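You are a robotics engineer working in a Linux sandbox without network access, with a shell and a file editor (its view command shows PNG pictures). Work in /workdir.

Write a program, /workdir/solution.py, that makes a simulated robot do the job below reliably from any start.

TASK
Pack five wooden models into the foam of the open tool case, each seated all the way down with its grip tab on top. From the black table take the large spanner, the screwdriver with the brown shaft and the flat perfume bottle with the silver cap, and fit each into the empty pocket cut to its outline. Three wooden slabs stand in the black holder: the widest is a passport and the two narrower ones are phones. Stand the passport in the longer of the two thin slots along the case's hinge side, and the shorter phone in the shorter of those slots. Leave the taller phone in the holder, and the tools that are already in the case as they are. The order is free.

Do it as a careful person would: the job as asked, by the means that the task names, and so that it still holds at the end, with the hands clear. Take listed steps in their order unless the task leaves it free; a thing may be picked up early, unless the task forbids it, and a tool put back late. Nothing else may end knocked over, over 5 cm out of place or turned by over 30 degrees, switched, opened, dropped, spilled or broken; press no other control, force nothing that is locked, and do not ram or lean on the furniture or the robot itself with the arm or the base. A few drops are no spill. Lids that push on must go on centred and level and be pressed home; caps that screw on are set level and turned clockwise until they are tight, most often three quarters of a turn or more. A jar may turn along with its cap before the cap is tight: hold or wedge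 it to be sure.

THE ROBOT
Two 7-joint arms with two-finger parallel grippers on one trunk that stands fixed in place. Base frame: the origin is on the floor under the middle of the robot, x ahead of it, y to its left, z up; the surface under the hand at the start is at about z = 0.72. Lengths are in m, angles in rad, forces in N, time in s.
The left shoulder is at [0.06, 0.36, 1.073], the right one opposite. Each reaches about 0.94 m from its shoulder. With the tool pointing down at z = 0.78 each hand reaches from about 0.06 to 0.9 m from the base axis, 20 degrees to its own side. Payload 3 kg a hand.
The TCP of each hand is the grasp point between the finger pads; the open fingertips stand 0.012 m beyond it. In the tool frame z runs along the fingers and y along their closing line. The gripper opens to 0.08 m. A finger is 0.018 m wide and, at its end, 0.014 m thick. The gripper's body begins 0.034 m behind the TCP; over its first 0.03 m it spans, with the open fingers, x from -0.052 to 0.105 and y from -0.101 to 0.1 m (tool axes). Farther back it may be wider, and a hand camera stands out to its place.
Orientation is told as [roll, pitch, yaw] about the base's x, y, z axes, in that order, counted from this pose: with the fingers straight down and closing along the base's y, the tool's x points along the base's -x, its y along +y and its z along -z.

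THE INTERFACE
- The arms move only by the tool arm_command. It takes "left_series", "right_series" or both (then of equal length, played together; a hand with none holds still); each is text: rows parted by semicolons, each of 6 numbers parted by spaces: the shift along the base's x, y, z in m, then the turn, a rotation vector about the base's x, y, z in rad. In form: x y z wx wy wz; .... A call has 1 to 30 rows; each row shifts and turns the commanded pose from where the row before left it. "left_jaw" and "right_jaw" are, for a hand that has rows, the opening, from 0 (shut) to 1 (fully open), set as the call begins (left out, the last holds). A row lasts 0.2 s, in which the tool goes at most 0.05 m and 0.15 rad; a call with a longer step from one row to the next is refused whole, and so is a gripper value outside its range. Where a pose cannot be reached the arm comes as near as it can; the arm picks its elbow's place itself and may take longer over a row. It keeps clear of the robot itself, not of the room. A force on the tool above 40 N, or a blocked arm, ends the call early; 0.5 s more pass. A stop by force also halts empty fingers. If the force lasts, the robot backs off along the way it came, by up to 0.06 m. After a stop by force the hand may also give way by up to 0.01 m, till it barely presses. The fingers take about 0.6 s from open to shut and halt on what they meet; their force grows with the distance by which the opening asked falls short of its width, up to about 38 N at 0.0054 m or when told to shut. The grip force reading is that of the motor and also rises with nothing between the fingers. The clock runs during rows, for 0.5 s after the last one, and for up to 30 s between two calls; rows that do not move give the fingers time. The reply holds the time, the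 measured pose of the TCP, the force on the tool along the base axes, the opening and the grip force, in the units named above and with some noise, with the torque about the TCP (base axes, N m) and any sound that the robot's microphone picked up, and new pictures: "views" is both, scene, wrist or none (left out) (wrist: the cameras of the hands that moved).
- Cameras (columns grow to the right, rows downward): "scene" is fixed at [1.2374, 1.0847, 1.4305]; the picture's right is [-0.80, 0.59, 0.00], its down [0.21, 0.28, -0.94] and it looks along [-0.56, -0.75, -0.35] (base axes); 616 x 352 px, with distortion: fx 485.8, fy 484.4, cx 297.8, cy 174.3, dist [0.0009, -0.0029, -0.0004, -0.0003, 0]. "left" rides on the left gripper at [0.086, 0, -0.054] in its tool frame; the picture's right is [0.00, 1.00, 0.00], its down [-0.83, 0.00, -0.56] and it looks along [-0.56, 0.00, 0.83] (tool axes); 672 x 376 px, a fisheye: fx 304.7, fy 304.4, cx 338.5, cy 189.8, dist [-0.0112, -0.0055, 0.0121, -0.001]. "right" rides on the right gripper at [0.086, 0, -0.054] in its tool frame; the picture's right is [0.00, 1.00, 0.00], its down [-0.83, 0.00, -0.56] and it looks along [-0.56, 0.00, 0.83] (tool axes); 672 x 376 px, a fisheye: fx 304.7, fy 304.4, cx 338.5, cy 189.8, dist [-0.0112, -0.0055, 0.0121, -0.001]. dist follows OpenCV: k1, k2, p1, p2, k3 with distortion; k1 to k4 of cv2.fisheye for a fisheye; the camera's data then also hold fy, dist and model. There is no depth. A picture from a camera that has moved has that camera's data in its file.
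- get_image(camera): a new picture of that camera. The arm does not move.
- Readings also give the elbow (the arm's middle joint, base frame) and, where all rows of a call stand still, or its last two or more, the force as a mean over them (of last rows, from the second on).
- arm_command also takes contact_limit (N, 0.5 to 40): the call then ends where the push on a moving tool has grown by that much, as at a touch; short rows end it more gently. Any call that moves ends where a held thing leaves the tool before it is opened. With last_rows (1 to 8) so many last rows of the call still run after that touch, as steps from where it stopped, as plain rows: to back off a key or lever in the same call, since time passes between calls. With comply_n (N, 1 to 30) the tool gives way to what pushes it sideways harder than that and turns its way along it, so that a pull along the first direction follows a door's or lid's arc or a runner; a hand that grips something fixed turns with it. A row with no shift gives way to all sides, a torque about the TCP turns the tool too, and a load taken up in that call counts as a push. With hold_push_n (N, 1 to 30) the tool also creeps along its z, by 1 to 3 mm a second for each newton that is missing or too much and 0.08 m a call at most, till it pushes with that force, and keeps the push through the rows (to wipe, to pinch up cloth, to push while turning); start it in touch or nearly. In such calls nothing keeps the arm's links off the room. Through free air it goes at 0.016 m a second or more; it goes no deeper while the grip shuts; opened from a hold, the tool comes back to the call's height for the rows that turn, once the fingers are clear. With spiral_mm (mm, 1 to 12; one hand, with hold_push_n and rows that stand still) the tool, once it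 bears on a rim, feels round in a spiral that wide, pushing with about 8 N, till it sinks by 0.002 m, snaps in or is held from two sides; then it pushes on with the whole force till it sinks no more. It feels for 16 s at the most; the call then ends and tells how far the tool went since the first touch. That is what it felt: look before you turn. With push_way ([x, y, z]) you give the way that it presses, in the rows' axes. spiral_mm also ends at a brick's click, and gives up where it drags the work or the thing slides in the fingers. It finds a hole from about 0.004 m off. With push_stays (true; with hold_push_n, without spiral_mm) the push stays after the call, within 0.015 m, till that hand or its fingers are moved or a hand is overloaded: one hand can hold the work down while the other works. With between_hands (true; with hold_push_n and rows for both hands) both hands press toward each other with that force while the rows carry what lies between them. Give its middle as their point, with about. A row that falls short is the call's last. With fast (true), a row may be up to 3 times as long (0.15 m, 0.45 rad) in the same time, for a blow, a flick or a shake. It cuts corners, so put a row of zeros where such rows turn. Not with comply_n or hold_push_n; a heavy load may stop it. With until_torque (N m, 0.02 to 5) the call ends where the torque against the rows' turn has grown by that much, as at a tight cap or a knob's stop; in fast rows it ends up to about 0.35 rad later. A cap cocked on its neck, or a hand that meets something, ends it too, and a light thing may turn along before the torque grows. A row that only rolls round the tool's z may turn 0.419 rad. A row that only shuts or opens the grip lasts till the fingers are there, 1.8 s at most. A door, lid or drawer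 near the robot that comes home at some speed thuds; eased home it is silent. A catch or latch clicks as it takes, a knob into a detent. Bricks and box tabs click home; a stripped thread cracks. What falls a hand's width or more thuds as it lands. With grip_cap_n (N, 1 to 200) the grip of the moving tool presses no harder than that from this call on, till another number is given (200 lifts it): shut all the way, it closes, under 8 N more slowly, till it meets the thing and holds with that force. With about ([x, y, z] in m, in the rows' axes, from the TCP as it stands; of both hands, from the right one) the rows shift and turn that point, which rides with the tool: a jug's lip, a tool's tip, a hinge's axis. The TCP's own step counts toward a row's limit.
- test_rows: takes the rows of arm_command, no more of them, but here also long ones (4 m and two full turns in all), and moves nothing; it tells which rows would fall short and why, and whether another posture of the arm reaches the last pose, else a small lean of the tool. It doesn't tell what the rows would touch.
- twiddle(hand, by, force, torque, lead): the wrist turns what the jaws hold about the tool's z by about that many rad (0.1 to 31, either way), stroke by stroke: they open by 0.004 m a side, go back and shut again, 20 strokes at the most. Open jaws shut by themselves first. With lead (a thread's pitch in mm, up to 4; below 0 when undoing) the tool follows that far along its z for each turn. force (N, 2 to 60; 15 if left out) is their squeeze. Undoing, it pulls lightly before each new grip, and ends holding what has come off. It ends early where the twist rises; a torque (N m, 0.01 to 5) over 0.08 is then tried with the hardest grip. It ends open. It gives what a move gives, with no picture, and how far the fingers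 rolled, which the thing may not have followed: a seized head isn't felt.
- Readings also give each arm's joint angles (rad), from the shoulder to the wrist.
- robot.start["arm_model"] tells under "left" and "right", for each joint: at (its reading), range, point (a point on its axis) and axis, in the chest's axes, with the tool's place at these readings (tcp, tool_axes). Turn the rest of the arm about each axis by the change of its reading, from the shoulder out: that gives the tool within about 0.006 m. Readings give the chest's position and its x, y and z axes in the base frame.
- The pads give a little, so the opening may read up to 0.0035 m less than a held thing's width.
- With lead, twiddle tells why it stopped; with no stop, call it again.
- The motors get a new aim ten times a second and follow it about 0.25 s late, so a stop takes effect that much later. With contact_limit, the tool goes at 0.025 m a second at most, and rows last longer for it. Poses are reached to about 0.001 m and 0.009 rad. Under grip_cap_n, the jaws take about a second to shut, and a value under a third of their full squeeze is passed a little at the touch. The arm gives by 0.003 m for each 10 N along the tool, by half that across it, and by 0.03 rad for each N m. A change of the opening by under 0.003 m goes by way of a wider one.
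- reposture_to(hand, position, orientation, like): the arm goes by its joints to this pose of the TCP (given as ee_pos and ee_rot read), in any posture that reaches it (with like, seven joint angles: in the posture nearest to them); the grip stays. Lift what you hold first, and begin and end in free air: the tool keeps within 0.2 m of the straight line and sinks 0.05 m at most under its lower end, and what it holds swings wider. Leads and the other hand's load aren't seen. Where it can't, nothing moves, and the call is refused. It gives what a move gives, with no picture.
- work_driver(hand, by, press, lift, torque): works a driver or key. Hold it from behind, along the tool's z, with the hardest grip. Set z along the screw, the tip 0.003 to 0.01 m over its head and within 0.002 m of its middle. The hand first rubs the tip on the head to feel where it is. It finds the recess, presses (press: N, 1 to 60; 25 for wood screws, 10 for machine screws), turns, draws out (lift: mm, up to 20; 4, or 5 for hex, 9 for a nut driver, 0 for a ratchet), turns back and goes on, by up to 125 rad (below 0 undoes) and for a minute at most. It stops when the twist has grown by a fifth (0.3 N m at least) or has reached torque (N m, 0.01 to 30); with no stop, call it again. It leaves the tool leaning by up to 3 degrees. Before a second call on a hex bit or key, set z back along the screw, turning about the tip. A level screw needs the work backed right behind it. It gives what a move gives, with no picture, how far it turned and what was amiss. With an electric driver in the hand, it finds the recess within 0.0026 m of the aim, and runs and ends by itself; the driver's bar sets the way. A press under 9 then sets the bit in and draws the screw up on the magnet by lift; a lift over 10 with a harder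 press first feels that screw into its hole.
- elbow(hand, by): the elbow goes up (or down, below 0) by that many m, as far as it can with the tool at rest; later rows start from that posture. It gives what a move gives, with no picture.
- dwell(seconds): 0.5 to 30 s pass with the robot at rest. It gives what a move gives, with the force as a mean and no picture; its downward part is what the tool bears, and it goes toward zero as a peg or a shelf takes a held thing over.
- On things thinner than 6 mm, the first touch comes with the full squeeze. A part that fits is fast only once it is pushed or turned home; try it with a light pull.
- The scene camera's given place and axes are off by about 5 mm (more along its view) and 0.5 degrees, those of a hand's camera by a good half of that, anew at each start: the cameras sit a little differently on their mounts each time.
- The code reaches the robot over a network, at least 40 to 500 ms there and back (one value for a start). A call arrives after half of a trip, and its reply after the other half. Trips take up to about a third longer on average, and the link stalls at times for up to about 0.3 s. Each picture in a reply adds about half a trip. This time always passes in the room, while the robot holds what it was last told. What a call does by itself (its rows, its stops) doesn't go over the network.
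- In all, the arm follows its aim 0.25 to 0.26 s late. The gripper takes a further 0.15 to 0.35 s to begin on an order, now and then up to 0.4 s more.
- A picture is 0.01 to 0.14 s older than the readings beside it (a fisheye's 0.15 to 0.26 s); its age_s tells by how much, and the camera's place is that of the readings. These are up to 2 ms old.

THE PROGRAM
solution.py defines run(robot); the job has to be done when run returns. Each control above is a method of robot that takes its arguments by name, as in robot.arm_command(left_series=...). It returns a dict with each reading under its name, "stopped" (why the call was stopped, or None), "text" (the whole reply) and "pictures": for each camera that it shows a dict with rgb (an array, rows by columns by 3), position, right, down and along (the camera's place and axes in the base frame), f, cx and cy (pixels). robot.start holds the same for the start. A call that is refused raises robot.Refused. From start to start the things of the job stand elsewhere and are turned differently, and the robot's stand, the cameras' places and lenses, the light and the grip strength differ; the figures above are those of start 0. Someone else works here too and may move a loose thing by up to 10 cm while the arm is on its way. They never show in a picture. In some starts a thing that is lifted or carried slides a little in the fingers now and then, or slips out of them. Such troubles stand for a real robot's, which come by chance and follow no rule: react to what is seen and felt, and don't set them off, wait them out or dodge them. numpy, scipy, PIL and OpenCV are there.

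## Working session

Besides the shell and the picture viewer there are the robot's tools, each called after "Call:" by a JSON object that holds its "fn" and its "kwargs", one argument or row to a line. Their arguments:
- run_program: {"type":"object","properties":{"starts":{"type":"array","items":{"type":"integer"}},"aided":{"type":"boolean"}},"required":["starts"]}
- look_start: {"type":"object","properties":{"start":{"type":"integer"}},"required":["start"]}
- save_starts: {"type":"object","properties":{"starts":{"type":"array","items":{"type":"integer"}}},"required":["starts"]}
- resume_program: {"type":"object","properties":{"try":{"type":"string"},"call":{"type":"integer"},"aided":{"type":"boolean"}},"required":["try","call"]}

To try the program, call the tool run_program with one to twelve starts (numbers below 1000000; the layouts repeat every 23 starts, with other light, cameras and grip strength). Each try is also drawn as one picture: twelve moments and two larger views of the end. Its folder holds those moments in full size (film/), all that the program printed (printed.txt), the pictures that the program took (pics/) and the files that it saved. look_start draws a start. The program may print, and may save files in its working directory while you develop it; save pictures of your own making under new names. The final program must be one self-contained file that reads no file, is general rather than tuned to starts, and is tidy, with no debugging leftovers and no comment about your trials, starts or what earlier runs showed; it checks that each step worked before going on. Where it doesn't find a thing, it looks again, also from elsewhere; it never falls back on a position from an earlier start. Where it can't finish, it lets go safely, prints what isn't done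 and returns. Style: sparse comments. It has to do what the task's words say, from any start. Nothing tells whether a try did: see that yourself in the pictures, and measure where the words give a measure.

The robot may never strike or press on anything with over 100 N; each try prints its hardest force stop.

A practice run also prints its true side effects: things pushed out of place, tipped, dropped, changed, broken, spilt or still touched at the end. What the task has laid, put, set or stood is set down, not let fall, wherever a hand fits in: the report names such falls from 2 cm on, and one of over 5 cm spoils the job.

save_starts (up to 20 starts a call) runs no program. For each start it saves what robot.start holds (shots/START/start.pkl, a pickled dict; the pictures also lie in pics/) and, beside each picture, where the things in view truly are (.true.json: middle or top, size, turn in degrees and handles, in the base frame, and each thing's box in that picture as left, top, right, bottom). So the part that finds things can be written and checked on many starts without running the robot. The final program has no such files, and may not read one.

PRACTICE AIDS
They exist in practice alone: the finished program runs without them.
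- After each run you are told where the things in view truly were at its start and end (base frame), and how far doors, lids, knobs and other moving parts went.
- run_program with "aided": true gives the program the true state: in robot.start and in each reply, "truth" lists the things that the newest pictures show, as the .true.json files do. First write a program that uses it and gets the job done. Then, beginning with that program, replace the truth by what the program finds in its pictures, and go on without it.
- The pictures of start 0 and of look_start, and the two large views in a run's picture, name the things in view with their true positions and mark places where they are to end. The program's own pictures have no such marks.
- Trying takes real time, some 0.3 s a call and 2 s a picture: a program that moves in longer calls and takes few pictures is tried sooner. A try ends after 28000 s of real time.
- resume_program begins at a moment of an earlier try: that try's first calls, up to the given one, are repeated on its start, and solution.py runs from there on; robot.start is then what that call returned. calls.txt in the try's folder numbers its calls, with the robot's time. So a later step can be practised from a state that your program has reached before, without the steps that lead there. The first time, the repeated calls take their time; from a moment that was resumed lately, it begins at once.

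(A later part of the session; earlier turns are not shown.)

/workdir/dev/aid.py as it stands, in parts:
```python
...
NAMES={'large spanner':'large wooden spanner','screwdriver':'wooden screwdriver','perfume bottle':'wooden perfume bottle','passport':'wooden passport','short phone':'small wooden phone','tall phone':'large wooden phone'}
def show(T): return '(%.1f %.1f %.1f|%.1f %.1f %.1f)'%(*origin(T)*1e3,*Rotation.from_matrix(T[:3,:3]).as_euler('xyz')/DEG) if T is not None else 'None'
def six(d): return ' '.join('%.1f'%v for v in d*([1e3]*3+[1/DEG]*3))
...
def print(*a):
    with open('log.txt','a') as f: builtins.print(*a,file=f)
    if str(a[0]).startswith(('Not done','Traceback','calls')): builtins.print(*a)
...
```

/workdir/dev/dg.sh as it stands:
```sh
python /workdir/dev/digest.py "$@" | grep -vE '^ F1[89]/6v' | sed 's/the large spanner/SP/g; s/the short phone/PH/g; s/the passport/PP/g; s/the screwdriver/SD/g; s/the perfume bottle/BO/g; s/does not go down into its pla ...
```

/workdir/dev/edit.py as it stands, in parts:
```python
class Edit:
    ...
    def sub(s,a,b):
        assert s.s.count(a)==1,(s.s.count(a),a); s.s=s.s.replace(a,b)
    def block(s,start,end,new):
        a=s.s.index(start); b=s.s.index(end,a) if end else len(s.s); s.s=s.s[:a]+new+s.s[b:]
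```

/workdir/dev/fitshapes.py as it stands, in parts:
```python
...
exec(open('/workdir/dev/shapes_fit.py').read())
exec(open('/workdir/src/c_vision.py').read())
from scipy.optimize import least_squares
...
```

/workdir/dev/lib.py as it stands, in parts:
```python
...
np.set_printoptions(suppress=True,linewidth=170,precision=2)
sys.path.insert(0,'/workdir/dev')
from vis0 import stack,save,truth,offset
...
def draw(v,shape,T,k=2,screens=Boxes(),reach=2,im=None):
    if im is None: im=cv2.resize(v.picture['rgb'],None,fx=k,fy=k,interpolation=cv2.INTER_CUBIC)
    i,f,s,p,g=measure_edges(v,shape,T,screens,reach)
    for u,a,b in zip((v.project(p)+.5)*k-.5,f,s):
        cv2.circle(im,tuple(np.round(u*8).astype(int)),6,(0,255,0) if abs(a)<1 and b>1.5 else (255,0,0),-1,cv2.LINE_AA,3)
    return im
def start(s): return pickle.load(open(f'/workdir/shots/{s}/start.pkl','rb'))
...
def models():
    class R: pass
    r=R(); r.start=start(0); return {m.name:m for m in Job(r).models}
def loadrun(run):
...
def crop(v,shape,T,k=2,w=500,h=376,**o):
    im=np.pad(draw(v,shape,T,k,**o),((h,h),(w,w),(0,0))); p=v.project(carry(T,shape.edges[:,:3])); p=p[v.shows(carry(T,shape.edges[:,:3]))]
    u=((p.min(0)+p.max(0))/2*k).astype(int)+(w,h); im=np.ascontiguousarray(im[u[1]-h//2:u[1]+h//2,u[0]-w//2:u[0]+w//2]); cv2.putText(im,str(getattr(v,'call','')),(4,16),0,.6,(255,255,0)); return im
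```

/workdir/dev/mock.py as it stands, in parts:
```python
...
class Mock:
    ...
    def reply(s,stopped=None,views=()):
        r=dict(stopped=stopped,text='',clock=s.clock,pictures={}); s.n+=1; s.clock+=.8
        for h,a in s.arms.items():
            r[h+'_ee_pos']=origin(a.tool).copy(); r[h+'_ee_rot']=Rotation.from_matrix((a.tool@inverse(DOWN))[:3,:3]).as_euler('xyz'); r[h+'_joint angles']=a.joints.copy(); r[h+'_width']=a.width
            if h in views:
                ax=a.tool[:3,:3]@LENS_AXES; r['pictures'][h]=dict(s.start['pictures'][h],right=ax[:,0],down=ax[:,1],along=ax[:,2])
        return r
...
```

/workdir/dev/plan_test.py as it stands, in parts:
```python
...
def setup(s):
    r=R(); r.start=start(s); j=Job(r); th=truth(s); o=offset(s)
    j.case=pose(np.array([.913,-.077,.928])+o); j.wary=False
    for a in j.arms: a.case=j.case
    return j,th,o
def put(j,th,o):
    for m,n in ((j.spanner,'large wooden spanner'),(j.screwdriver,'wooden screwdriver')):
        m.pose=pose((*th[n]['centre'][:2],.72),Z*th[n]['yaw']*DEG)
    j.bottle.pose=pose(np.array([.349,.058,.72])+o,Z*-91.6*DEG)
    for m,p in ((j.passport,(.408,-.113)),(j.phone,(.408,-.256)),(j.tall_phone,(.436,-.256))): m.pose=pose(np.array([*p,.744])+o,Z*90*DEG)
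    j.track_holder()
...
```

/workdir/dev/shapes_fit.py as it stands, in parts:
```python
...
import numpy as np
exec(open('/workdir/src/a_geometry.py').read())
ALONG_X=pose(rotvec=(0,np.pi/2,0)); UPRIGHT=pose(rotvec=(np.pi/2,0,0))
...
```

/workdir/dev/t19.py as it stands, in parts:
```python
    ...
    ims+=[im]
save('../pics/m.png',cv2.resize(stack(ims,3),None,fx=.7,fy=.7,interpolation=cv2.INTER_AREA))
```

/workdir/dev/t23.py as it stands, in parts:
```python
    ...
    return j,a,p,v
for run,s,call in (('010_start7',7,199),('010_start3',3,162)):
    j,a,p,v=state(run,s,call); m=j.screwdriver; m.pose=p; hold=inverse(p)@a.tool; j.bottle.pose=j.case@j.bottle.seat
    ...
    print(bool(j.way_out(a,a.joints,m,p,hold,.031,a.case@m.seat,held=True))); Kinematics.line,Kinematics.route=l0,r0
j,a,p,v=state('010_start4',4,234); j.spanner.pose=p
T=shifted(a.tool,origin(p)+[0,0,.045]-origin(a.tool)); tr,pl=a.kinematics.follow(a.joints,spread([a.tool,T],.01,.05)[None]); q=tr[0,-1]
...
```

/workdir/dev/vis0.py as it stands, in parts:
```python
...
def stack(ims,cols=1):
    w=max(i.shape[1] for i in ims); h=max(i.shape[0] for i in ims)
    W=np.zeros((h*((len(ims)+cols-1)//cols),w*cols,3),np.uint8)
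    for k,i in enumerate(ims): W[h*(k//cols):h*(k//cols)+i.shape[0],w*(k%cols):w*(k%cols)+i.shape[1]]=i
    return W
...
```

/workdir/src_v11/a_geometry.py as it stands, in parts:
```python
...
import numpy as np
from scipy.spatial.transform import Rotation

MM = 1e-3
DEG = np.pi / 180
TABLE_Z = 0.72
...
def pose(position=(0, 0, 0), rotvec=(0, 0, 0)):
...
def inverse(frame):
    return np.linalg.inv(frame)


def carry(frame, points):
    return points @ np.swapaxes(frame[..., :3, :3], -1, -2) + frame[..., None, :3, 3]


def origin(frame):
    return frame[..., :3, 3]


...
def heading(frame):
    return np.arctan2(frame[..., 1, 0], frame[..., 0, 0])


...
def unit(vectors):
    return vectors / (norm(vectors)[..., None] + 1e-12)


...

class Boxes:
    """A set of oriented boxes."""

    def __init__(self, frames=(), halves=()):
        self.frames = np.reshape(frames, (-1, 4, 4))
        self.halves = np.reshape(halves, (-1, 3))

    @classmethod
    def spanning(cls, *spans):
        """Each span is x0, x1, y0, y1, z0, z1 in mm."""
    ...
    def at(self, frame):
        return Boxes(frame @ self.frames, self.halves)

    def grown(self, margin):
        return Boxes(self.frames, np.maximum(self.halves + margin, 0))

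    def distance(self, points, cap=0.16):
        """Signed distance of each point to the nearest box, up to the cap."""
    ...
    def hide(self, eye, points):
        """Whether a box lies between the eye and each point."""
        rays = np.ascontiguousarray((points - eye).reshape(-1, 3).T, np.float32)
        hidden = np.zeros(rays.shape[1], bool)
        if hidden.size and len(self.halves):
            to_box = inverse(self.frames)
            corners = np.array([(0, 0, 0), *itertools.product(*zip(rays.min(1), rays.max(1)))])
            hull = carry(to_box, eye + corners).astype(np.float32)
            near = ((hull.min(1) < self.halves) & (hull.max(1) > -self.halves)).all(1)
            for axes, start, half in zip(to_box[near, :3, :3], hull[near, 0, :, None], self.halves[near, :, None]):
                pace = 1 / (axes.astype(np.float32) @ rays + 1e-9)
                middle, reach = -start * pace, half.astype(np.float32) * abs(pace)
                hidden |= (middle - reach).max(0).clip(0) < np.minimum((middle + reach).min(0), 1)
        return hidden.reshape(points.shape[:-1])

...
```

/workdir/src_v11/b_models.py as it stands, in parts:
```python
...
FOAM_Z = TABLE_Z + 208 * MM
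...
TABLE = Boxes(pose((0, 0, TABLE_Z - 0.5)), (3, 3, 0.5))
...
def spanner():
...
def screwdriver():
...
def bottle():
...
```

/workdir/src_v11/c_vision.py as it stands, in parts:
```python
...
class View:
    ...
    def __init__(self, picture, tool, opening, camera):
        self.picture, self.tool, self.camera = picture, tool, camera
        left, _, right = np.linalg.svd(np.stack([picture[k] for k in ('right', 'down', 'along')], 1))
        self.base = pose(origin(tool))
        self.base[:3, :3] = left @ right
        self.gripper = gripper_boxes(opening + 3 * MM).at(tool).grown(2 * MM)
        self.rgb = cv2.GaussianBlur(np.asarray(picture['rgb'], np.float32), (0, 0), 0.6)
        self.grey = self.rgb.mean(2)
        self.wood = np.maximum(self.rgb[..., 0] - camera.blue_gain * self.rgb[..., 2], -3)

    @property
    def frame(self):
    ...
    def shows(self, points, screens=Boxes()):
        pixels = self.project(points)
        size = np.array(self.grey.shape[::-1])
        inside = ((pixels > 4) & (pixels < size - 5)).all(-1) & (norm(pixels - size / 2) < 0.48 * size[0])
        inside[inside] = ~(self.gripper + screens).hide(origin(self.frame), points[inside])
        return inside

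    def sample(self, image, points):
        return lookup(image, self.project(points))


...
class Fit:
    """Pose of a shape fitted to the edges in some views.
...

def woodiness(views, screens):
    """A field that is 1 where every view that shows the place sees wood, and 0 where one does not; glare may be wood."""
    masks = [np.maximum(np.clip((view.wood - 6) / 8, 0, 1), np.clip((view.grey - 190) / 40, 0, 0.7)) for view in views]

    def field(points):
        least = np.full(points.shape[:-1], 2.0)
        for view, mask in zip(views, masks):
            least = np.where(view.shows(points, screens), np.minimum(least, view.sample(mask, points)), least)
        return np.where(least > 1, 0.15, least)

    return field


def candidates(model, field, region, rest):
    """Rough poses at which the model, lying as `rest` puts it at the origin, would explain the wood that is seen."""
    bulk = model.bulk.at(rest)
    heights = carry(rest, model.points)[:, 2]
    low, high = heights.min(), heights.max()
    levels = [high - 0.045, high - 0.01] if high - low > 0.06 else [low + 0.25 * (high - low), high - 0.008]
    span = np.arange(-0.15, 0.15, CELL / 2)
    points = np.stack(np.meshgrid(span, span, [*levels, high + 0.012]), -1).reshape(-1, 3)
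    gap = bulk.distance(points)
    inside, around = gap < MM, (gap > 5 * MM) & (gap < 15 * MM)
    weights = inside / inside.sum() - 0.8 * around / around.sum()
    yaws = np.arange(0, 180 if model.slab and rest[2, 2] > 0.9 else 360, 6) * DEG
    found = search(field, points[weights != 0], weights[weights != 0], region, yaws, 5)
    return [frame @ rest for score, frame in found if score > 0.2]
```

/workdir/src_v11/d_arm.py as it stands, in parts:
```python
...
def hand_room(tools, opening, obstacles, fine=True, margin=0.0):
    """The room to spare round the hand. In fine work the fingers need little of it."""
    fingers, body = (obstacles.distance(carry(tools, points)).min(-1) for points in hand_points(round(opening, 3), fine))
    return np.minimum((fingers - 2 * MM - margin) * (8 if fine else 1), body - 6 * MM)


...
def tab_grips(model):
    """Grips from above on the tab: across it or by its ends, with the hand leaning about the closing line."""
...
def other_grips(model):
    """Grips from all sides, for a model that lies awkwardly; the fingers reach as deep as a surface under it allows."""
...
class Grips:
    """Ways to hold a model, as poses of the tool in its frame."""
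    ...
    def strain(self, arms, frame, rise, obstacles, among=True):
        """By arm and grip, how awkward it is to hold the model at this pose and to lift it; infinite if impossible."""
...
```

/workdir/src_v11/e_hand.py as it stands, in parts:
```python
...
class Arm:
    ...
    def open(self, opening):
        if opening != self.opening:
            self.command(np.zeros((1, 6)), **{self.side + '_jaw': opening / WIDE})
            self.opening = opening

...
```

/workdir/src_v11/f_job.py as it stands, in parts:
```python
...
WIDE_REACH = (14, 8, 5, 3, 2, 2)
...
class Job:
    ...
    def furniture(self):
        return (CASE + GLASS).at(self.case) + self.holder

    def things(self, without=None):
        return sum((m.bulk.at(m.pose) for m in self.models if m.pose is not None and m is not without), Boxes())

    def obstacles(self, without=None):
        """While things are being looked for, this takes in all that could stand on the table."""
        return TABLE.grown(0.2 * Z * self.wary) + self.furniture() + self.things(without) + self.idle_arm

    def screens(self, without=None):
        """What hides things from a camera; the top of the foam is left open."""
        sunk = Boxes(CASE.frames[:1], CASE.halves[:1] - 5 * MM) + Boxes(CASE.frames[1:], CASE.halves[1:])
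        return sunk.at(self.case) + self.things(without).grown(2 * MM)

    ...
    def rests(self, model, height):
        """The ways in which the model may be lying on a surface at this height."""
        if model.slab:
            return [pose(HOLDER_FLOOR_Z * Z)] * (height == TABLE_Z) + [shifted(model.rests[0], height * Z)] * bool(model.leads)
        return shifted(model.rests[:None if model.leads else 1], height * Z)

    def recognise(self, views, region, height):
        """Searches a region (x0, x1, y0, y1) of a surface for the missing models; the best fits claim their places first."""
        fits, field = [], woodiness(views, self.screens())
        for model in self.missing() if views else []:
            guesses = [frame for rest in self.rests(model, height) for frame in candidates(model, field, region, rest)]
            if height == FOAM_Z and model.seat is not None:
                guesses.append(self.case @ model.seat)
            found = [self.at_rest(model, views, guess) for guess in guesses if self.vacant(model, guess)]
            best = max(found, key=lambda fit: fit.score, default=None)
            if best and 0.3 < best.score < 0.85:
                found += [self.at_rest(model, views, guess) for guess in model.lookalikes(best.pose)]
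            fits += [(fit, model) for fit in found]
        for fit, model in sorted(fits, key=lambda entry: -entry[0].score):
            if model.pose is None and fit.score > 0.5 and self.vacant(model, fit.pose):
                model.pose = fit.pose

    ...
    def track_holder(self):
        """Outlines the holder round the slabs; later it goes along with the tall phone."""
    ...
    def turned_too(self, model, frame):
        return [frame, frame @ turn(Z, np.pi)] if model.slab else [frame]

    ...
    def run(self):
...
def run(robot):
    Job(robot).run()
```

View /workdir/runs/011_start30/film.png

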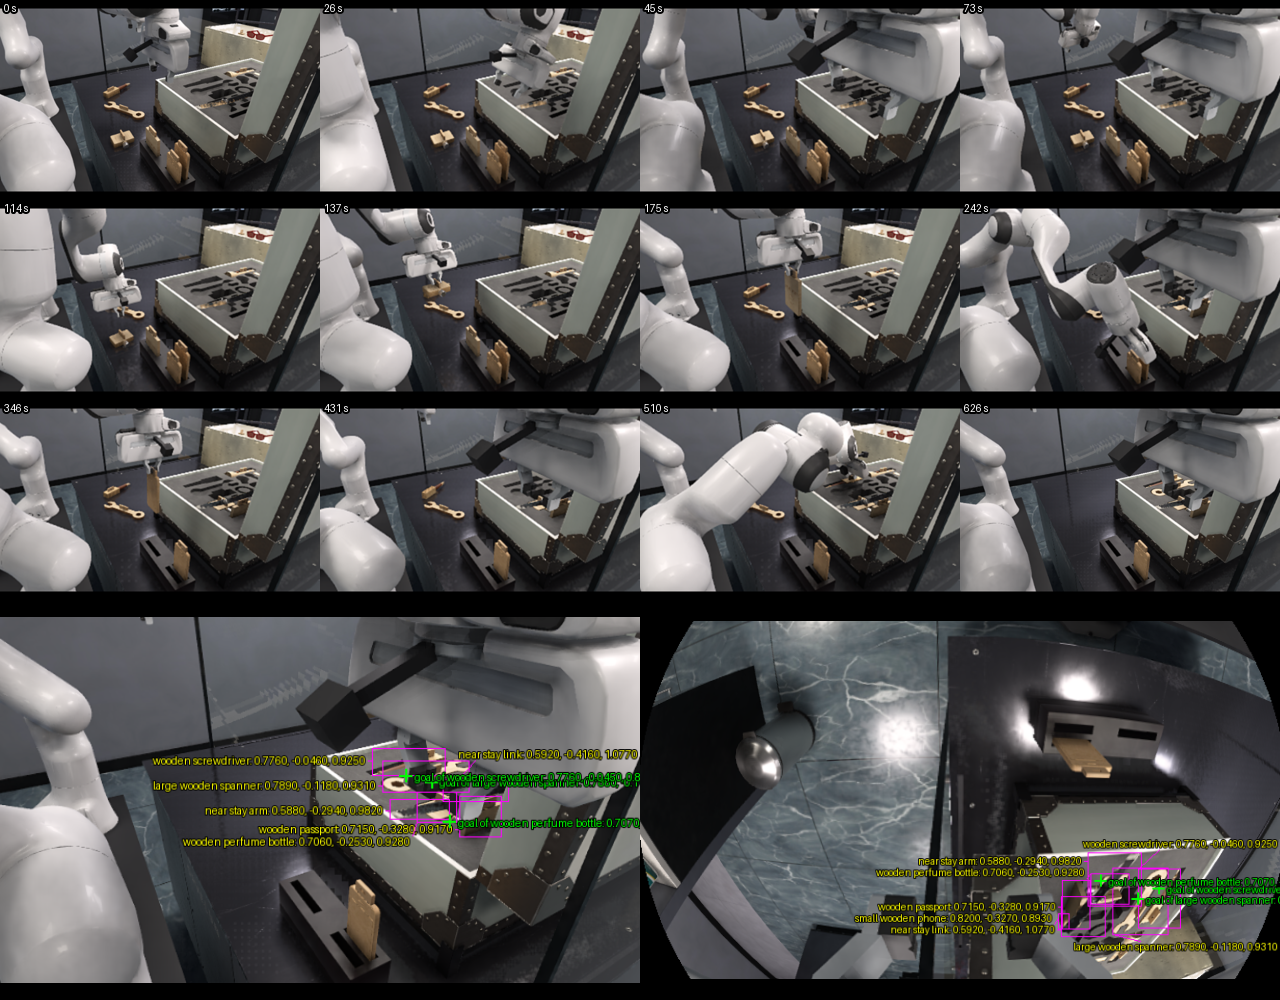

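```bash
cd /workdir && N=40 W=200 sh dev/dg.sh 011_start31 011_start39 011_start40; grep -A3 -B3 "left the tool" runs/011_start31/log.txt | cut -c1-190
```

```text
== 011_start31 
 P18 bottle r w7 20 t74
 P35 ssport r w7 20 t131
 P51 phone l w41 -20 stage t172 !62 stopped in row 7 (left hand): the held thing left the tool; the com
 P63 phone l w41 -20 stage t208
 P78 phone r w7 15 t255
 P95 driver r w7 10 t303
 P111 panner r w7 15 t347
 calls 130 pictures 52 cpu 67 clock 399.6 wall 658
== 011_start39 
 P18 bottle r w7 20 t73 !30 stopped in row 2 (right hand): the held thing left the tool; the co
 P31 bottle r w7 20 t118 !33 BO GONE
 F36/2v@0.72 ottle 0.97 ;
 P36 bottle r w7 20 t138
 P49 ssport r w7 20 t176
 P66 phone l w41 -20 stage t218
 P85 phone r w7 20 t268
 P101 driver l w7 25 t312
 P119 panner r w7 -0 t358
 calls 138 pictures 55 cpu 73 clock 411.7 wall 661
== 011_start40 
 P18 bottle r w7 20 t72
 P37 ssport r w7 20 t129
 P52 phone l w41 -20 stage t167
 P73 phone r w7 20 t224
 P91 driver l w7 25 t271
 P111 panner l w7 20 t322 !114 SP GONE
 F117/2v@0.72 anner 0.96 ;
 P117 panner l w7 20 t347
 calls 135 pictures 52 cpu 75 clock 407.9 wall 666
  fit 56 rt phone (359.2 -355.8 744.0|-0.1 0.0 90.0) m 0.89 n 181 moved 0.9 0.3 0.0 -0.0 -0.2 0.2 true-est [-1.1 -0.3 -0.3] yaw -90.0 tilt 0
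   shut 60 0.0415 26.5 [-0.1, 0.4, -0.2]
  fit 61 rt phone (359.9 -355.4 744.5|-0.4 0.0 91.0) m 0.79 n 145 moved 0.7 0.4 0.6 -0.0 -0.3 1.0 true-est [-0.3 -0.7  0.2] yaw -90.0 tilt 0
   STOP 62 stopped in row 7 (left hand): the held thing left the tool; the commanded pose is now the  [0.3566, -0.356, 0.9725] [0.3296, -0.5607, 1.2196]
SETBACK 62 stopped in row 7 (left hand): the held thing left the tool; the commanded pose is now the measured o
PLAN 63 short phone left w41 yaw 270 tilt -20 (-502.9 -34.5 -184.4|0.0 0.0 89.7) t 208.5 cpu 9
  fit 65 rt phone (359.4 -354.6 744.5|-0.6 0.0 89.8) m 0.84 n 182 moved -0.4 0.7 -0.0 0.0 -0.2 -1.2 true-est [-0.7 -0.4 -0.8] yaw -90.0 tilt 0
  fit 65 rt phone (359.4 -354.6 744.5|-0.6 0.0 89.8) m 0.84 n 182 moved -0.2 -9.2 -0.0 0.0 -0.2 -1.2 true-est [-0.7 -0.4 -0.8] yaw -90.0 tilt 0
```

```bash
cd /workdir && cat > /tmp/v1.py <<'EOF'
import sys; sys.path.insert(0,'/workdir/dev')
from lib import *
def pics(run,calls):
    cams,cases,V,F=loadrun(run); out=[]
    for c in calls:
        v=min(V.values(),key=lambda v:abs(v.call-c)); im=v.picture['rgb'][:,120:552].copy(); cv2.putText(im,run[4:]+' '+str(v.call),(4,16),0,.6,(255,255,0)); out.append(im)
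    return out
a=pics('010_start4',(66,144,145))+pics('010_start3',(52,70,71))+pics('010_start5',(60,61,72))
im=np.vstack([np.hstack(a[k:k+3]) for k in (0,3,6)])
cv2.imwrite('pics/m.png',im[...,::-1])
EOF
python /tmp/v1.py; sed -n '/PLAN 62 passport/,/FOUND 145/p' runs/010_start4/log.txt | grep -v "^  fit" | cut -c1-150 | head -40; sed -n '/PLAN 62 passport/,/FOUND 145/p' runs/010_start4/log.txt | grep "^  fit" | cut -c1-190 | head -12
```

```text
PLAN 62 passport right w7 yaw 0 tilt 20 (-198.2 -151.5 -85.0|0.0 0.0 180.0) t 205.3 cpu 2
   shut 70 0.0064 34.4 [-0.3, -0.8, -0.4]
   feel 78 True 1.3 -0.0 84.4 0.4 -0.2 0.1 [0.2, 1.0, 0.4]
SETBACK 80 the passport cannot be carried in this grip
   case 82 0.0 0.0 0.0 0.0 0.0 0.0
   case 83 0.0 0.0 0.0 0.0 0.0 0.0
   feel 87 True -0.3 -0.2 57.2 -0.2 -0.1 0.3 [0.7, -0.7, 0.0]
   case 88 0.0 0.0 0.0 0.0 0.0 0.0
   case 89 0.0 0.0 0.0 0.0 0.0 0.0
   feel 93 True 0.4 0.7 57.7 0.1 -0.1 -0.2 [0.2, -0.4, 0.6]
   case 94 0.0 0.0 0.0 0.0 0.0 0.0
   case 95 0.0 0.0 0.0 0.0 0.0 0.0
   feel 99 True -0.1 0.8 57.1 0.0 -0.3 -0.1 [0.7, 0.3, 0.4]
   case 100 0.0 0.0 0.0 0.0 0.0 0.0
   case 101 0.0 0.0 0.0 0.0 0.0 0.0
   feel 105 True -0.3 -0.4 58.1 0.1 0.2 0.0 [-0.1, 0.7, 0.8]
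   case 106 0.0 0.0 0.0 0.0 0.0 0.0
   case 107 0.0 0.0 0.0 0.0 0.0 0.0
   STOP 109 stopped in row 1 (right hand): the force on the tool passed its limit at 41 N (the reading [0.3281, 0.5612, 1.219] [0.3565, -0.2161, 0.945
SETBACK 109 stopped in row 1 (right hand): the force on the tool passed its limit at 41 N (the readings are from
   case 111 0.0 0.0 0.0 0.0 0.0 0.0
   case 112 0.0 0.0 0.0 0.0 0.0 0.0
   feel 115 True 0.3 0.8 56.0 -0.1 -0.2 0.0 [0.0, 0.5, 0.8]
   case 116 0.0 0.0 0.0 0.0 0.0 0.0
   case 117 0.0 0.0 0.0 0.0 0.0 0.0
   feel 118 True 0.2 0.4 58.0 -0.0 0.1 0.0 [1.0, 1.0, 0.5]
   case 119 0.0 0.0 0.0 0.0 0.0 0.0
   case 120 0.0 0.0 0.0 0.0 0.0 0.0
   feel 124 True -0.2 -0.0 57.9 -0.2 -0.2 0.1 [-0.8, -0.1, 0.6]
   case 125 0.0 0.0 0.0 0.0 0.0 0.0
   case 126 0.0 0.0 0.0 0.0 0.0 0.0
   feel 128 True 0.6 0.1 59.7 0.2 -0.2 -0.1 [0.7, 0.9, 0.6]
   case 129 0.0 0.0 0.0 0.0 0.0 0.0
   case 130 0.0 0.0 0.0 0.0 0.0 0.0
   feel 134 True 0.0 0.3 59.0 0.1 -0.2 -0.0 [1.0, -0.1, 1.2]
   case 135 0.0 0.0 0.0 0.0 0.0 0.0
   case 136 0.0 0.0 0.0 0.0 0.0 0.0
   feel 138 True 1.0 0.3 58.8 0.1 -0.1 -0.1 [0.0, 0.1, 0.9]
SETBACK 139 the passport does not go down into its place
   feel 140 True 0.5 0.4 214.0 0.0 -0.0 -0.1 [0.5, -0.5, 0.4]
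  fit 64 passport (358.1 -205.5 745.7|-0.1 -2.6 90.4) m 0.82 n 93 moved 0.4 1.8 -0.0 -0.0 -0.1 0.9 true-est [ 0.  -2.2 -1.9] yaw -89.0 tilt 0
  fit 64 passport (358.0 -205.5 746.1|-0.1 -2.6 90.4) m 0.82 n 93 moved 0.2 -8.2 -0.0 -0.0 -0.0 0.9 true-est [ 0.1 -2.2 -2.4] yaw -89.0 tilt 0
  fit 64 passport (369.3 -213.4 745.2|-5.3 -2.5 90.4) m 0.68 n 156 moved 11.7 3.9 -0.0 -0.1 -5.2 0.6 true-est [-4.6  5.7 -1.2] yaw -89.0 tilt 0
  fit 64 passport (357.4 -212.3 748.8|0.2 -1.7 90.5) m 0.90 n 124 moved -11.9 1.1 3.6 -0.9 5.5 0.4 true-est [ 0.3  3.4 -5.1] yaw -89.0 tilt 0
  fit 71 passport (357.7 -222.7 751.2|-0.3 2.3 90.5) m 0.60 n 92 moved 0.3 -10.4 2.4 -4.0 -0.6 0.0 true-est [-0.3  8.8 -6.5] yaw -89.0 tilt 0
  fit 71 passport (355.7 -219.0 743.0|0.6 0.0 90.9) m 0.68 n 57 moved -1.7 -6.7 2.2 -1.7 0.3 0.4 true-est [0.6 7.9 1.6] yaw -89.0 tilt 0
  fit 71 passport (355.3 -178.4 753.0|0.6 -15.3 90.4) m 0.70 n 43 moved -1.8 14.0 2.5 5.6 0.4 -0.0 true-est [  0.8 -13.3  -5.8] yaw -89.0 tilt 0
  fit 71 passport (354.2 -176.3 744.5|0.9 -15.5 90.2) m 0.60 n 45 moved -2.9 16.1 2.1 5.8 0.7 -0.1 true-est [  1.5 -15.2   2.8] yaw -89.0 tilt 0
  fit 71 passport (356.6 -224.9 752.3|0.3 2.9 91.0) m 0.47 n 98 moved -1.1 7.3 2.4 3.4 0.2 0.5 true-est [ 0.  10.1 -7.6] yaw -89.0 tilt 0
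  fit 71 passport (356.4 -225.5 741.5|0.3 2.7 90.9) m 0.63 n 78 moved -1.3 6.7 -0.4 3.6 0.2 0.4 true-est [ 0.3 11.   3.2] yaw -89.0 tilt 0
  fit 73 passport (657.1 -328.8 953.2|-0.1 -3.5 179.5) m 0.57 n 70 moved -7.8 0.4 3.4 0.1 3.6 -0.0 true-est [-5.6  0.1 -2.4] yaw 0.0 tilt 1
  fit 73 passport (668.3 -326.7 938.5|-0.6 0.4 179.3) m 0.51 n 71 moved 3.4 2.6 -3.3 0.6 -0.4 -0.2 true-est [-11.8  -1.5  12.1] yaw 0.0 tilt 1
```

View /workdir/pics/m.png

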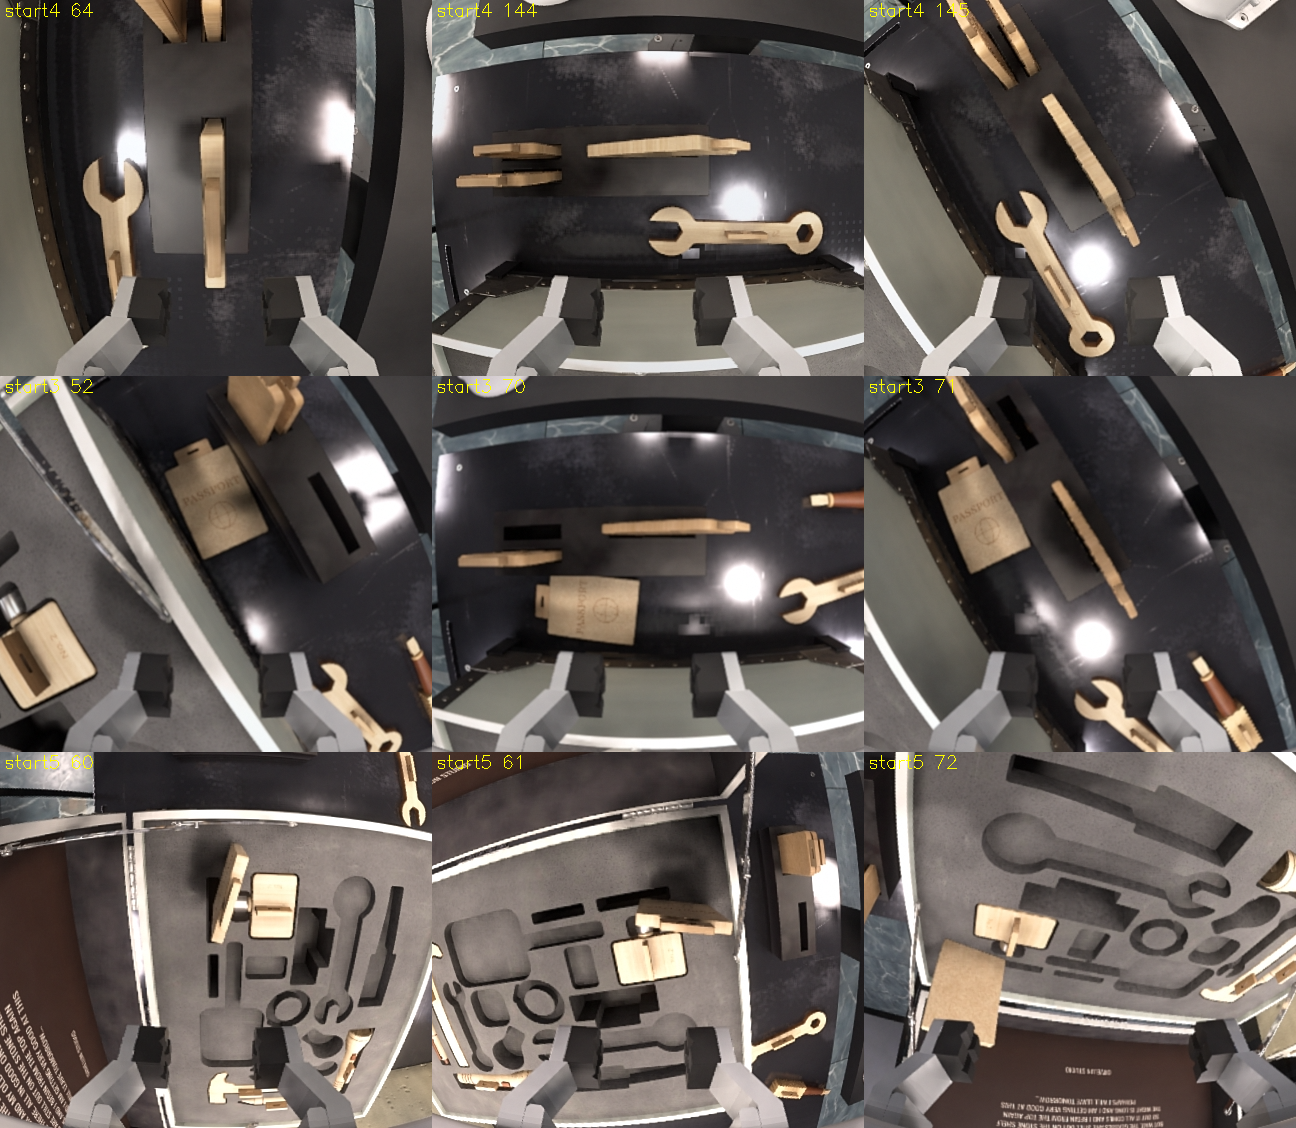

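```bash
cd /workdir && cat runs/009_*/log.txt runs/011_*/log.txt | grep "   feel" | awk '{z=$6; if ($3!="True"|| z>3 || z<-3) b++; n++} END{print n,b}'; grep -H "   feel" runs/009_*/log.txt runs/011_*/log.txt | awk '{z=$7; if ($4!="True"|| z>3 || z<-3) print}' | cut -c1-120
cat > /tmp/t.py <<'EOF'
import sys; sys.path.insert(0,'/workdir/dev')
from plan_test import *
j,th,o=setup(0); put(j,th,o)
j.passport.pose=j.case@j.passport.seat
for m in (j.phone,j.passport):
    g=Grips([*tab_grips(m),*other_grips(m)])
    T=pose((.42,.1,TABLE_Z),Z*1.0)@m.rests[0]; j.spanner.pose=j.screwdriver.pose=j.bottle.pose=None
    ob=j.obstacles(m)
    tools=T@g.holds
    room=np.array([hand_room(t[None],op,ob+m.bulk.at(T))[0] for t,op in zip(tools,g.openings)])
    ok=(room>0)&(tools[:,2,2]<0)
    S=pose(origin(j.spare_slot),Z*heading(j.spare_slot))
    room2=np.array([hand_room(t[None],op,ob+m.bulk.at(S))[0] for t,op in zip(S@g.holds,g.openings)])
    c1=g.strain(j.arms,T,.025,ob+m.bulk.at(T)).min(0); c2=np.minimum(*[g.strain(j.arms,s,.08,ob+m.bulk.at(s)).min(0) for s in j.turned_too(m,S)])
    print(m.name,len(g.holds),ok.sum())
    for k in np.flatnonzero(ok):
        if g.holds[k,2,2]<-.4: print(' w%.0f'%(g.widths[k]*1e3),show(g.holds[k]),'z',g.holds[k,:3,2],'room %.0f %.0f'%(room[k]*1e3,room2[k]*1e3),'%.1f %.1f'%(c1[k],c2[k]))
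EOF
python /tmp/t.py | head -40
```

```text
126 1
runs/011_start38/log.txt:   feel 85 True -0.1 -0.6 3.6 -0.1 0.1 -0.1 [0.7, -0.7, 0.2]
short phone 1456 35
 w71 (0.0 13.0 23.5 | 180.00 60.00 90.00) z [ 0.   -0.87 -0.5 ] room 7 -254 1.1 inf
passport 1140 4
```

```bash
cd /workdir && cat > /tmp/t.py <<'EOF'
import sys; sys.path.insert(0,'/workdir/dev')
from plan_test import *
j,th,o=setup(0); put(j,th,o)
j.passport.pose=j.case@j.passport.seat
for m in (j.phone,j.passport):
    g=Grips([*tab_grips(m),*other_grips(m)])
    j.spanner.pose=j.screwdriver.pose=j.bottle.pose=None
    ob=j.obstacles(m)
    S=pose(origin(j.spare_slot),Z*heading(j.spare_slot))
    room2=np.max([[hand_room(t[None],op,ob+m.bulk.at(s))[0] for t,op in zip(s@g.holds,g.openings)] for s in j.turned_too(m,S)],0)
    c2=np.minimum(*[g.strain(j.arms,s,.08,ob+m.bulk.at(s)).min(0) for s in j.turned_too(m,S)])
    Ts=[pose((.38,.33,TABLE_Z),Z*y)@m.rests[0] for y in np.arange(0,6.2,.52)]
    room=np.max([[hand_room(t[None],op,ob+m.bulk.at(T))[0] for t,op in zip(T@g.holds,g.openings)] for T in Ts[::3]],0)
    c1=np.array([g.strain(j.arms,T,.025,ob+m.bulk.at(T)).min(0) for T in Ts])
    print(m.name,len(g.holds))
    for k in np.flatnonzero(room>0):
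        if g.holds[k,2,2]<-.6 and origin(g.holds[k])[2]>.1: print(' w%.0f'%(g.widths[k]*1e3),show(g.holds[k]),'z',g.holds[k,:3,2],'room %.0f %.0f'%(room[k]*1e3,room2[k]*1e3),np.isfinite(c1[:,k]).sum(),'%.1f'%(c2[k]))
EOF
python /tmp/t.py | head -40
```

```text
short phone 1456
 w71 (0.0 13.0 123.4 | 180.00 50.00 90.00) z [ 0.   -0.77 -0.64] room 6 19 12 inf
 w41 (0.0 13.0 153.5 | 180.00 50.00 90.00) z [ 0.   -0.77 -0.64] room 6 39 10 1.9
passport 1140
 w47 (0.0 12.3 151.0 | 180.00 50.00 90.00) z [ 0.   -0.77 -0.64] room 8 38 10 1.8
```

```bash
cd /workdir && cat > /tmp/e2.py <<'EOF'
import sys; sys.path.insert(0,'/workdir/dev')
from edit import Edit
with Edit('src/a_geometry.py') as e:
    e.sub('''class Boxes:
''','''def pierce(to_box, half, eye, rays):
    """Whether the rays (columns) from the eye pass through a box before they end."""
    pace = 1 / (to_box[..., :3, :3].astype(np.float32) @ rays + 1e-9)
    middle = -(to_box[..., :3, :] @ np.r_[eye, 1]).astype(np.float32)[..., None] * pace
    reach = half.astype(np.float32)[:, None] * abs(pace)
    return (middle - reach).max(-2).clip(0) < np.minimum((middle + reach).min(-2), 1)


class Boxes:
''')
    e.block("            for axes, start, half in zip(to_box[near","        return hidden.reshape","""            for frame, half in zip(to_box[near], self.halves[near]):
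                hidden |= pierce(frame, half, eye, rays)
""")
with Edit('src/c_vision.py') as e:
    e.sub('''        self.wood = np.maximum(self.rgb[..., 0] - camera.blue_gain * self.rgb[..., 2], -3)
''','''        self.wood = np.maximum(self.rgb[..., 0] - camera.blue_gain * self.rgb[..., 2], -3)
        self.wooden = np.maximum(np.clip((self.wood - 6) / 8, 0, 1), np.clip((self.grey - 190) / 40, 0, 0.7))
''')
    e.block("def woodiness(","def candidates(",'''def woodiness(views, screens, points, witnesses=1):
    """1 where every view that shows the point sees wood, and 0 where one does not; glare may be wood."""
    shown = np.array([view.shows(points, screens) for view in views])
    least = np.where(shown, [view.sample(view.wooden, points) for view in views], 1).min(0)
    return np.where(shown.sum(0) < witnesses, 0.15, least)


''')
    e.s+='''

def stray_wood(views, screens, solid, region, height):
    """The middles of the largest lumps of wood over a region that are no part of the solid."""
    step = 6 * MM
    grid = np.stack(np.meshgrid(height + np.arange(step / 2, 0.17, step), np.arange(*region[2:], step), np.arange(*region[:2], step),
                                indexing='ij')[::-1], -1)
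    wood = np.array([woodiness(views, screens, layer, witnesses=2) > 0.8 for layer in grid])
    if wood.any():
        wood[wood] = solid.distance(grid[wood]) > step
    labels, _ = ndimage.label(wood)
    sizes = np.bincount(labels[wood], minlength=1)
    return [grid[labels == label].mean(0) for label in np.argsort(-sizes)[:3] if sizes[label] > 100]


def silhouette_poses(model, views, things, solid, middle):
    """Poses, in any attitude, at which the model would cover the wood that is seen round a place."""
    random, sights = np.random.default_rng(0), []
    for view in views:
        eye = origin(view.frame)
        track = eye + unit(middle + random.normal(0, 0.06, (700, 1, 3)) - eye) * np.arange(0.1, 0.7, 4 * MM)[:, None]
        ends = track[np.arange(len(track)), np.minimum((solid.distance(track) > 0).cumprod(1).sum(1), track.shape[1] - 1)]
        wood = view.sample(view.wooden, ends)
        keep = view.shows(ends, things) & (abs(wood - 0.6) > 0.2)
        sights.append((eye, (ends[keep] - eye).T.astype(np.float32), wood[keep] > 0.5))
    wood = np.concatenate([sight[2] for sight in sights])

    def overlap(frames):
        covered = False
        for box, half in zip(model.bulk.frames, model.bulk.halves):
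            to_box = inverse(frames @ pose(-model.middle) @ box)
            covered = covered | np.hstack([pierce(to_box, half, eye, rays) for eye, rays, _ in sights])
        return (covered & wood).sum(1) / ((covered | wood).sum(1) + 1)

    frames = pose(middle, Rotation.random(600, random).as_rotvec())
    for count, scale in zip(np.geomspace(40, 6, 14).astype(int), np.geomspace(1, 0.08, 14)):
        frames = frames[np.argsort(-overlap(frames))[:count]]
        moves = random.normal(0, scale, (2, 24, 1, 3)) * random.uniform(0, 1, (2, 24, 1, 1)) * (np.arange(24) > 0)[:, None, None]
        trials = frames @ pose(0.025 * moves[0], 0.5 * moves[1])
        frames = trials[np.array([overlap(row) for row in trials]).argmax(0), np.arange(count)]
    return frames @ pose(-model.middle)
'''
with Edit('src/a_geometry.py') as e:
    e.sub("from scipy.spatial.transform import Rotation","from scipy import ndimage\nfrom scipy.spatial.transform import Rotation")
EOF
python /tmp/e2.py; sed -i 's/fits, field = \[\], woodiness(views, self.screens())/fits, field = [], functools.partial(woodiness, views, self.screens())/' src/f_job.py
cat > dev/t25.py <<'EOF'
from lib import *
import lib
def job(run,known={}):
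    cams,cases,V,F=loadrun(run)
    class R: pass
    r=R(); r.start=start(0); j=Job(r); j.case=cases['right']; j.wary=False
    return j,V,F
def state(j,run,call):
    """poses of the models as logged up to a call"""
    import re
    for l in open(glob.glob(f'/workdir/runs/{run}*')[0]+'/log.txt'):
        m=re.match(r'FOUND (\d+) \d+ \S+ (.{8}) \((.*?)\|(.*?)\)',l)
        if m and int(m[1])<20:
            for mod in j.models:
                if mod.name[-8:]==m[2] and mod.pose is None:
                    mod.pose=pose(np.array(m[3].split(),float)*MM,Rotation.from_euler('xyz',np.array(m[4].split(),float)*DEG).as_rotvec())
    j.track_holder()
out=[]
for run,calls,name,packed,gone,h in [('010_start4',(144,145),'passport',['bottle'],[],TABLE_Z),('010_start3',(70,71),'phone',['bottle'],['passport'],TABLE_Z),('010_start5',(60,61),'passport',['bottle'],[],FOAM_Z),
    ('010_start8',(68,69),'passport',['bottle'],[],FOAM_Z),('010_start8',(116,117),'screwdriver',['bottle'],['passport','phone'],TABLE_Z),('010_start8',(175,176),'spanner',['bottle','screwdriver'],['passport','phone'],FOAM_Z)]:
    j,V,F=job(run); state(j,run,0); m=getattr(j,name); m.pose=None
    for p in packed: getattr(j,p).pose=j.case@getattr(j,p).seat
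    for p in gone: getattr(j,p).pose=None
    views=[v for v in V.values() if v.call in calls]
    x,y,_=origin(j.case); t=time.time()
    solid=TABLE+j.furniture()
    lumps=stray_wood(views,j.screens(),solid+j.things(),(x-.7,x+.05,y-.35,y+.6),h); print(run,name,np.round(lumps,3).tolist(),'%.1f'%(time.time()-t))
    for c in lumps[:2]:
        t=time.time(); P=silhouette_poses(m,views,j.things().grown(4*MM),solid.grown(-3*MM),c); t1=time.time()
        fits=[Fit(views,m,p,(10,10,10,8,8,8),pivot=pose(carry(p,m.middle[None])[0]),screens=j.screens(m)+j.holder.grown(-3*MM),reaches=WIDE_REACH) for p in P]
        b=max(fits,key=lambda f:f.score); print('   ',[round(f.score,2) for f in fits],show(b.pose),'%.1f %.1f'%(t1-t,time.time()-t1))
        out.append(crop(views[0],m,b.pose,k=1.5,w=300,h=300,screens=j.holder.grown(-3*MM)))
while len(out)%4: out.append(out[0]*0)
cv2.imwrite('/workdir/pics/m.png',np.vstack([np.hstack(out[k:k+4]) for k in range(0,len(out),4)])[...,::-1])
EOF
OMP_NUM_THREADS=1 python dev/t25.py
```

```text
010_start4 passport [[0.453, -0.102, 0.799], [0.358, -0.186, 0.825]] 1.0
    [0.68, 0.59, 0.41, 0.49, 0.38, 0.32] (540.6 -116.9 829.6 | 91.26 65.11 -177.09) 0.8 0.3
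    [0.91, 0.91, 0.91, 0.66, 0.91, 0.92] (360.5 -253.9 789.0 | -1.23 52.89 89.38) 1.3 0.7
010_start3 phone [[0.449, -0.188, 0.792], [0.438, 0.084, 0.8], [0.356, -0.07, 0.822]] 0.7
    [0.58, 0.55, 0.56, 0.56, 0.58, 0.55] (448.4 -126.4 804.7 | -109.54 11.71 175.32) 1.1 0.6
    [0.42, 0.26, 0.53, 0.2, 0.32, 0.24] (500.9 95.3 816.7 | 25.52 -67.76 150.53) 1.0 0.4
010_start5 passport [[0.675, -0.245, 0.996], [0.477, 0.063, 0.99], [0.522, -0.02, 0.948]] 0.5
    [0.81, 0.44, 0.44, 0.38, 0.35, 0.4] (661.5 -260.1 1053.4 | 179.77 -0.18 -15.21) 0.8 0.4
    [0.5, 0.51, 0.42, 0.29, 0.43, 0.29] (442.1 154.2 916.0 | -56.36 -27.85 -167.98) 0.8 0.5
010_start8 passport [[0.633, -0.379, 0.996], [0.648, -0.261, 0.989], [0.457, 0.041, 0.979]] 0.8
    [0.95, 0.96, 0.96, 0.96, 0.95, 0.96] (631.2 -322.5 933.0 | 75.42 1.22 4.60) 1.2 0.5
    [0.46, 0.52, 0.5, 0.13, 0.35, 0.68] (641.5 -442.7 965.4 | -105.38 0.99 4.57) 1.1 0.5
010_start8 screwdriver [[0.483, 0.12, 0.798], [0.408, -0.272, 0.845]] 0.9
    [0.88, 0.83, 0.85, 0.68, 0.76, 0.88] (483.1 106.8 743.1 | 1.66 -11.94 176.73) 1.5 0.7
    [0.37, 0.44, 0.28, 0.34, 0.29, 0.35] (414.8 -305.3 826.6 | -43.87 -10.87 87.20) 1.4 0.6
010_start8 spanner [[0.692, -0.204, 0.984], [0.619, 0.003, 0.972], [0.872, 0.104, 1.056]] 0.8
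    [0.26, 0.32, 0.21, 0.25, 0.23, 0.25] (738.9 -203.4 970.9 | 6.39 -67.21 32.79) 3.5 0.7
    [0.29, 0.21, 0.22, 0.3, 0.19, 0.24] (599.9 -25.5 917.6 | -36.87 43.70 -29.07) 3.7 0.8
```

View /workdir/pics/m.png

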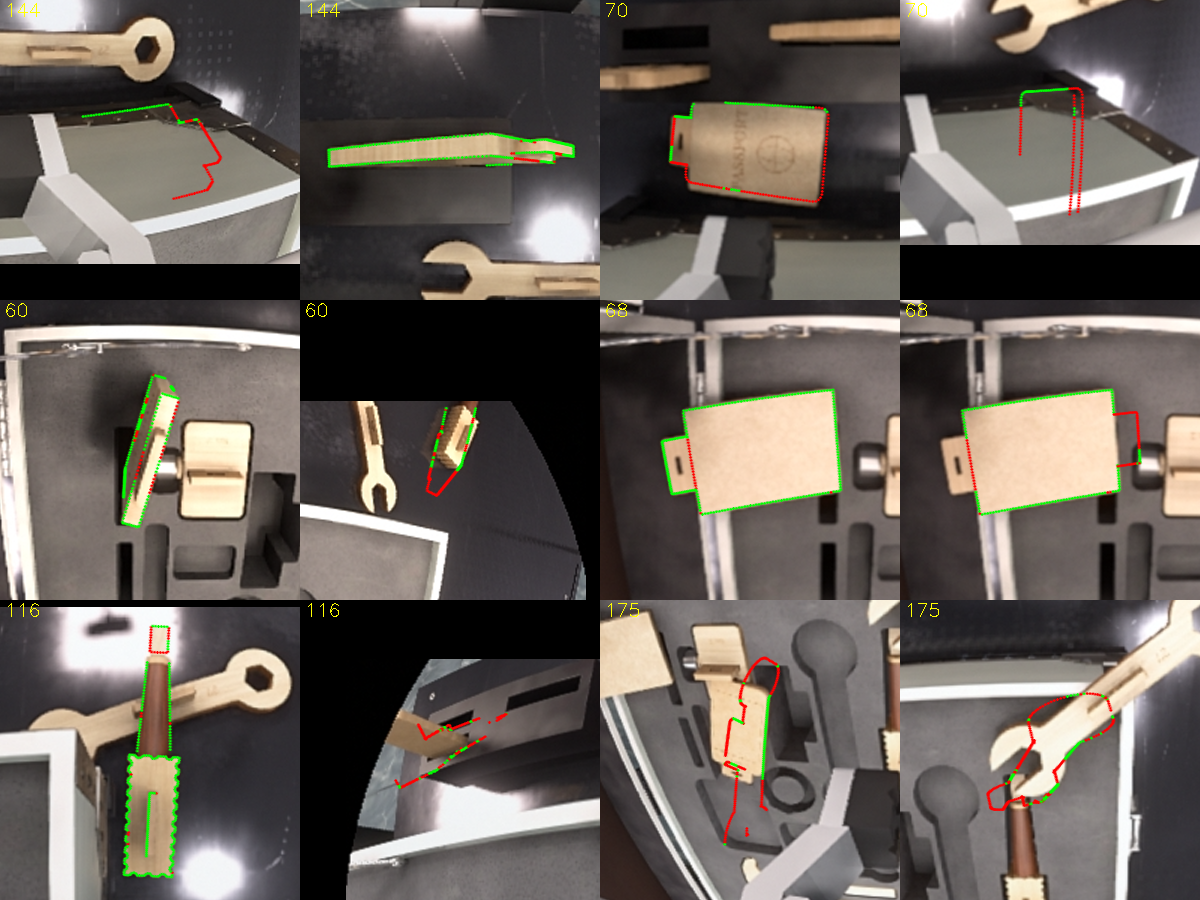

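```bash
cd /workdir && cat > /tmp/t.py <<'EOF'
import sys; sys.path.insert(0,'/workdir/dev')
from lib import *
cams,cases,V,F=loadrun('010_start4'); m=models()['passport']; out=[]
for c in (71,73,75):
    v=[v for v in V.values() if v.call==c]
    if not v: continue
    v=v[0]; t=[x for x in v.reply['truth'] if x['name']=='wooden passport'][0]
    T=pose(t['centre'],Z*np.round(t['yaw']/90)*90*DEG)@pose(-Z*m.height/2)
    f=Fit([v],m,T,(1,1,1,1,2,1),pivot=v.tool,reaches=(3,2,2)); print(c,t['centre'],f.match,f.count,show(inverse(v.tool)@f.pose))
    out.append(np.hstack([cv2.resize(v.picture['rgb'],None,fx=2,fy=2,interpolation=cv2.INTER_CUBIC)[:,540:820],draw(v,m,f.pose)[:,540:820]]))
cv2.imwrite('pics/m.png',np.hstack(out[:2])[...,::-1])
EOF
python /tmp/t.py
```

```text
71 [0.357, -0.211, 0.818] 0.9354838709677419 93 (-49.8 -1.6 139.1 | -179.47 -18.46 0.28)
73 [0.656, -0.329, 1.024] 0.8932038834951457 103 (-49.5 -0.5 139.6 | -179.89 -18.05 0.00)
```

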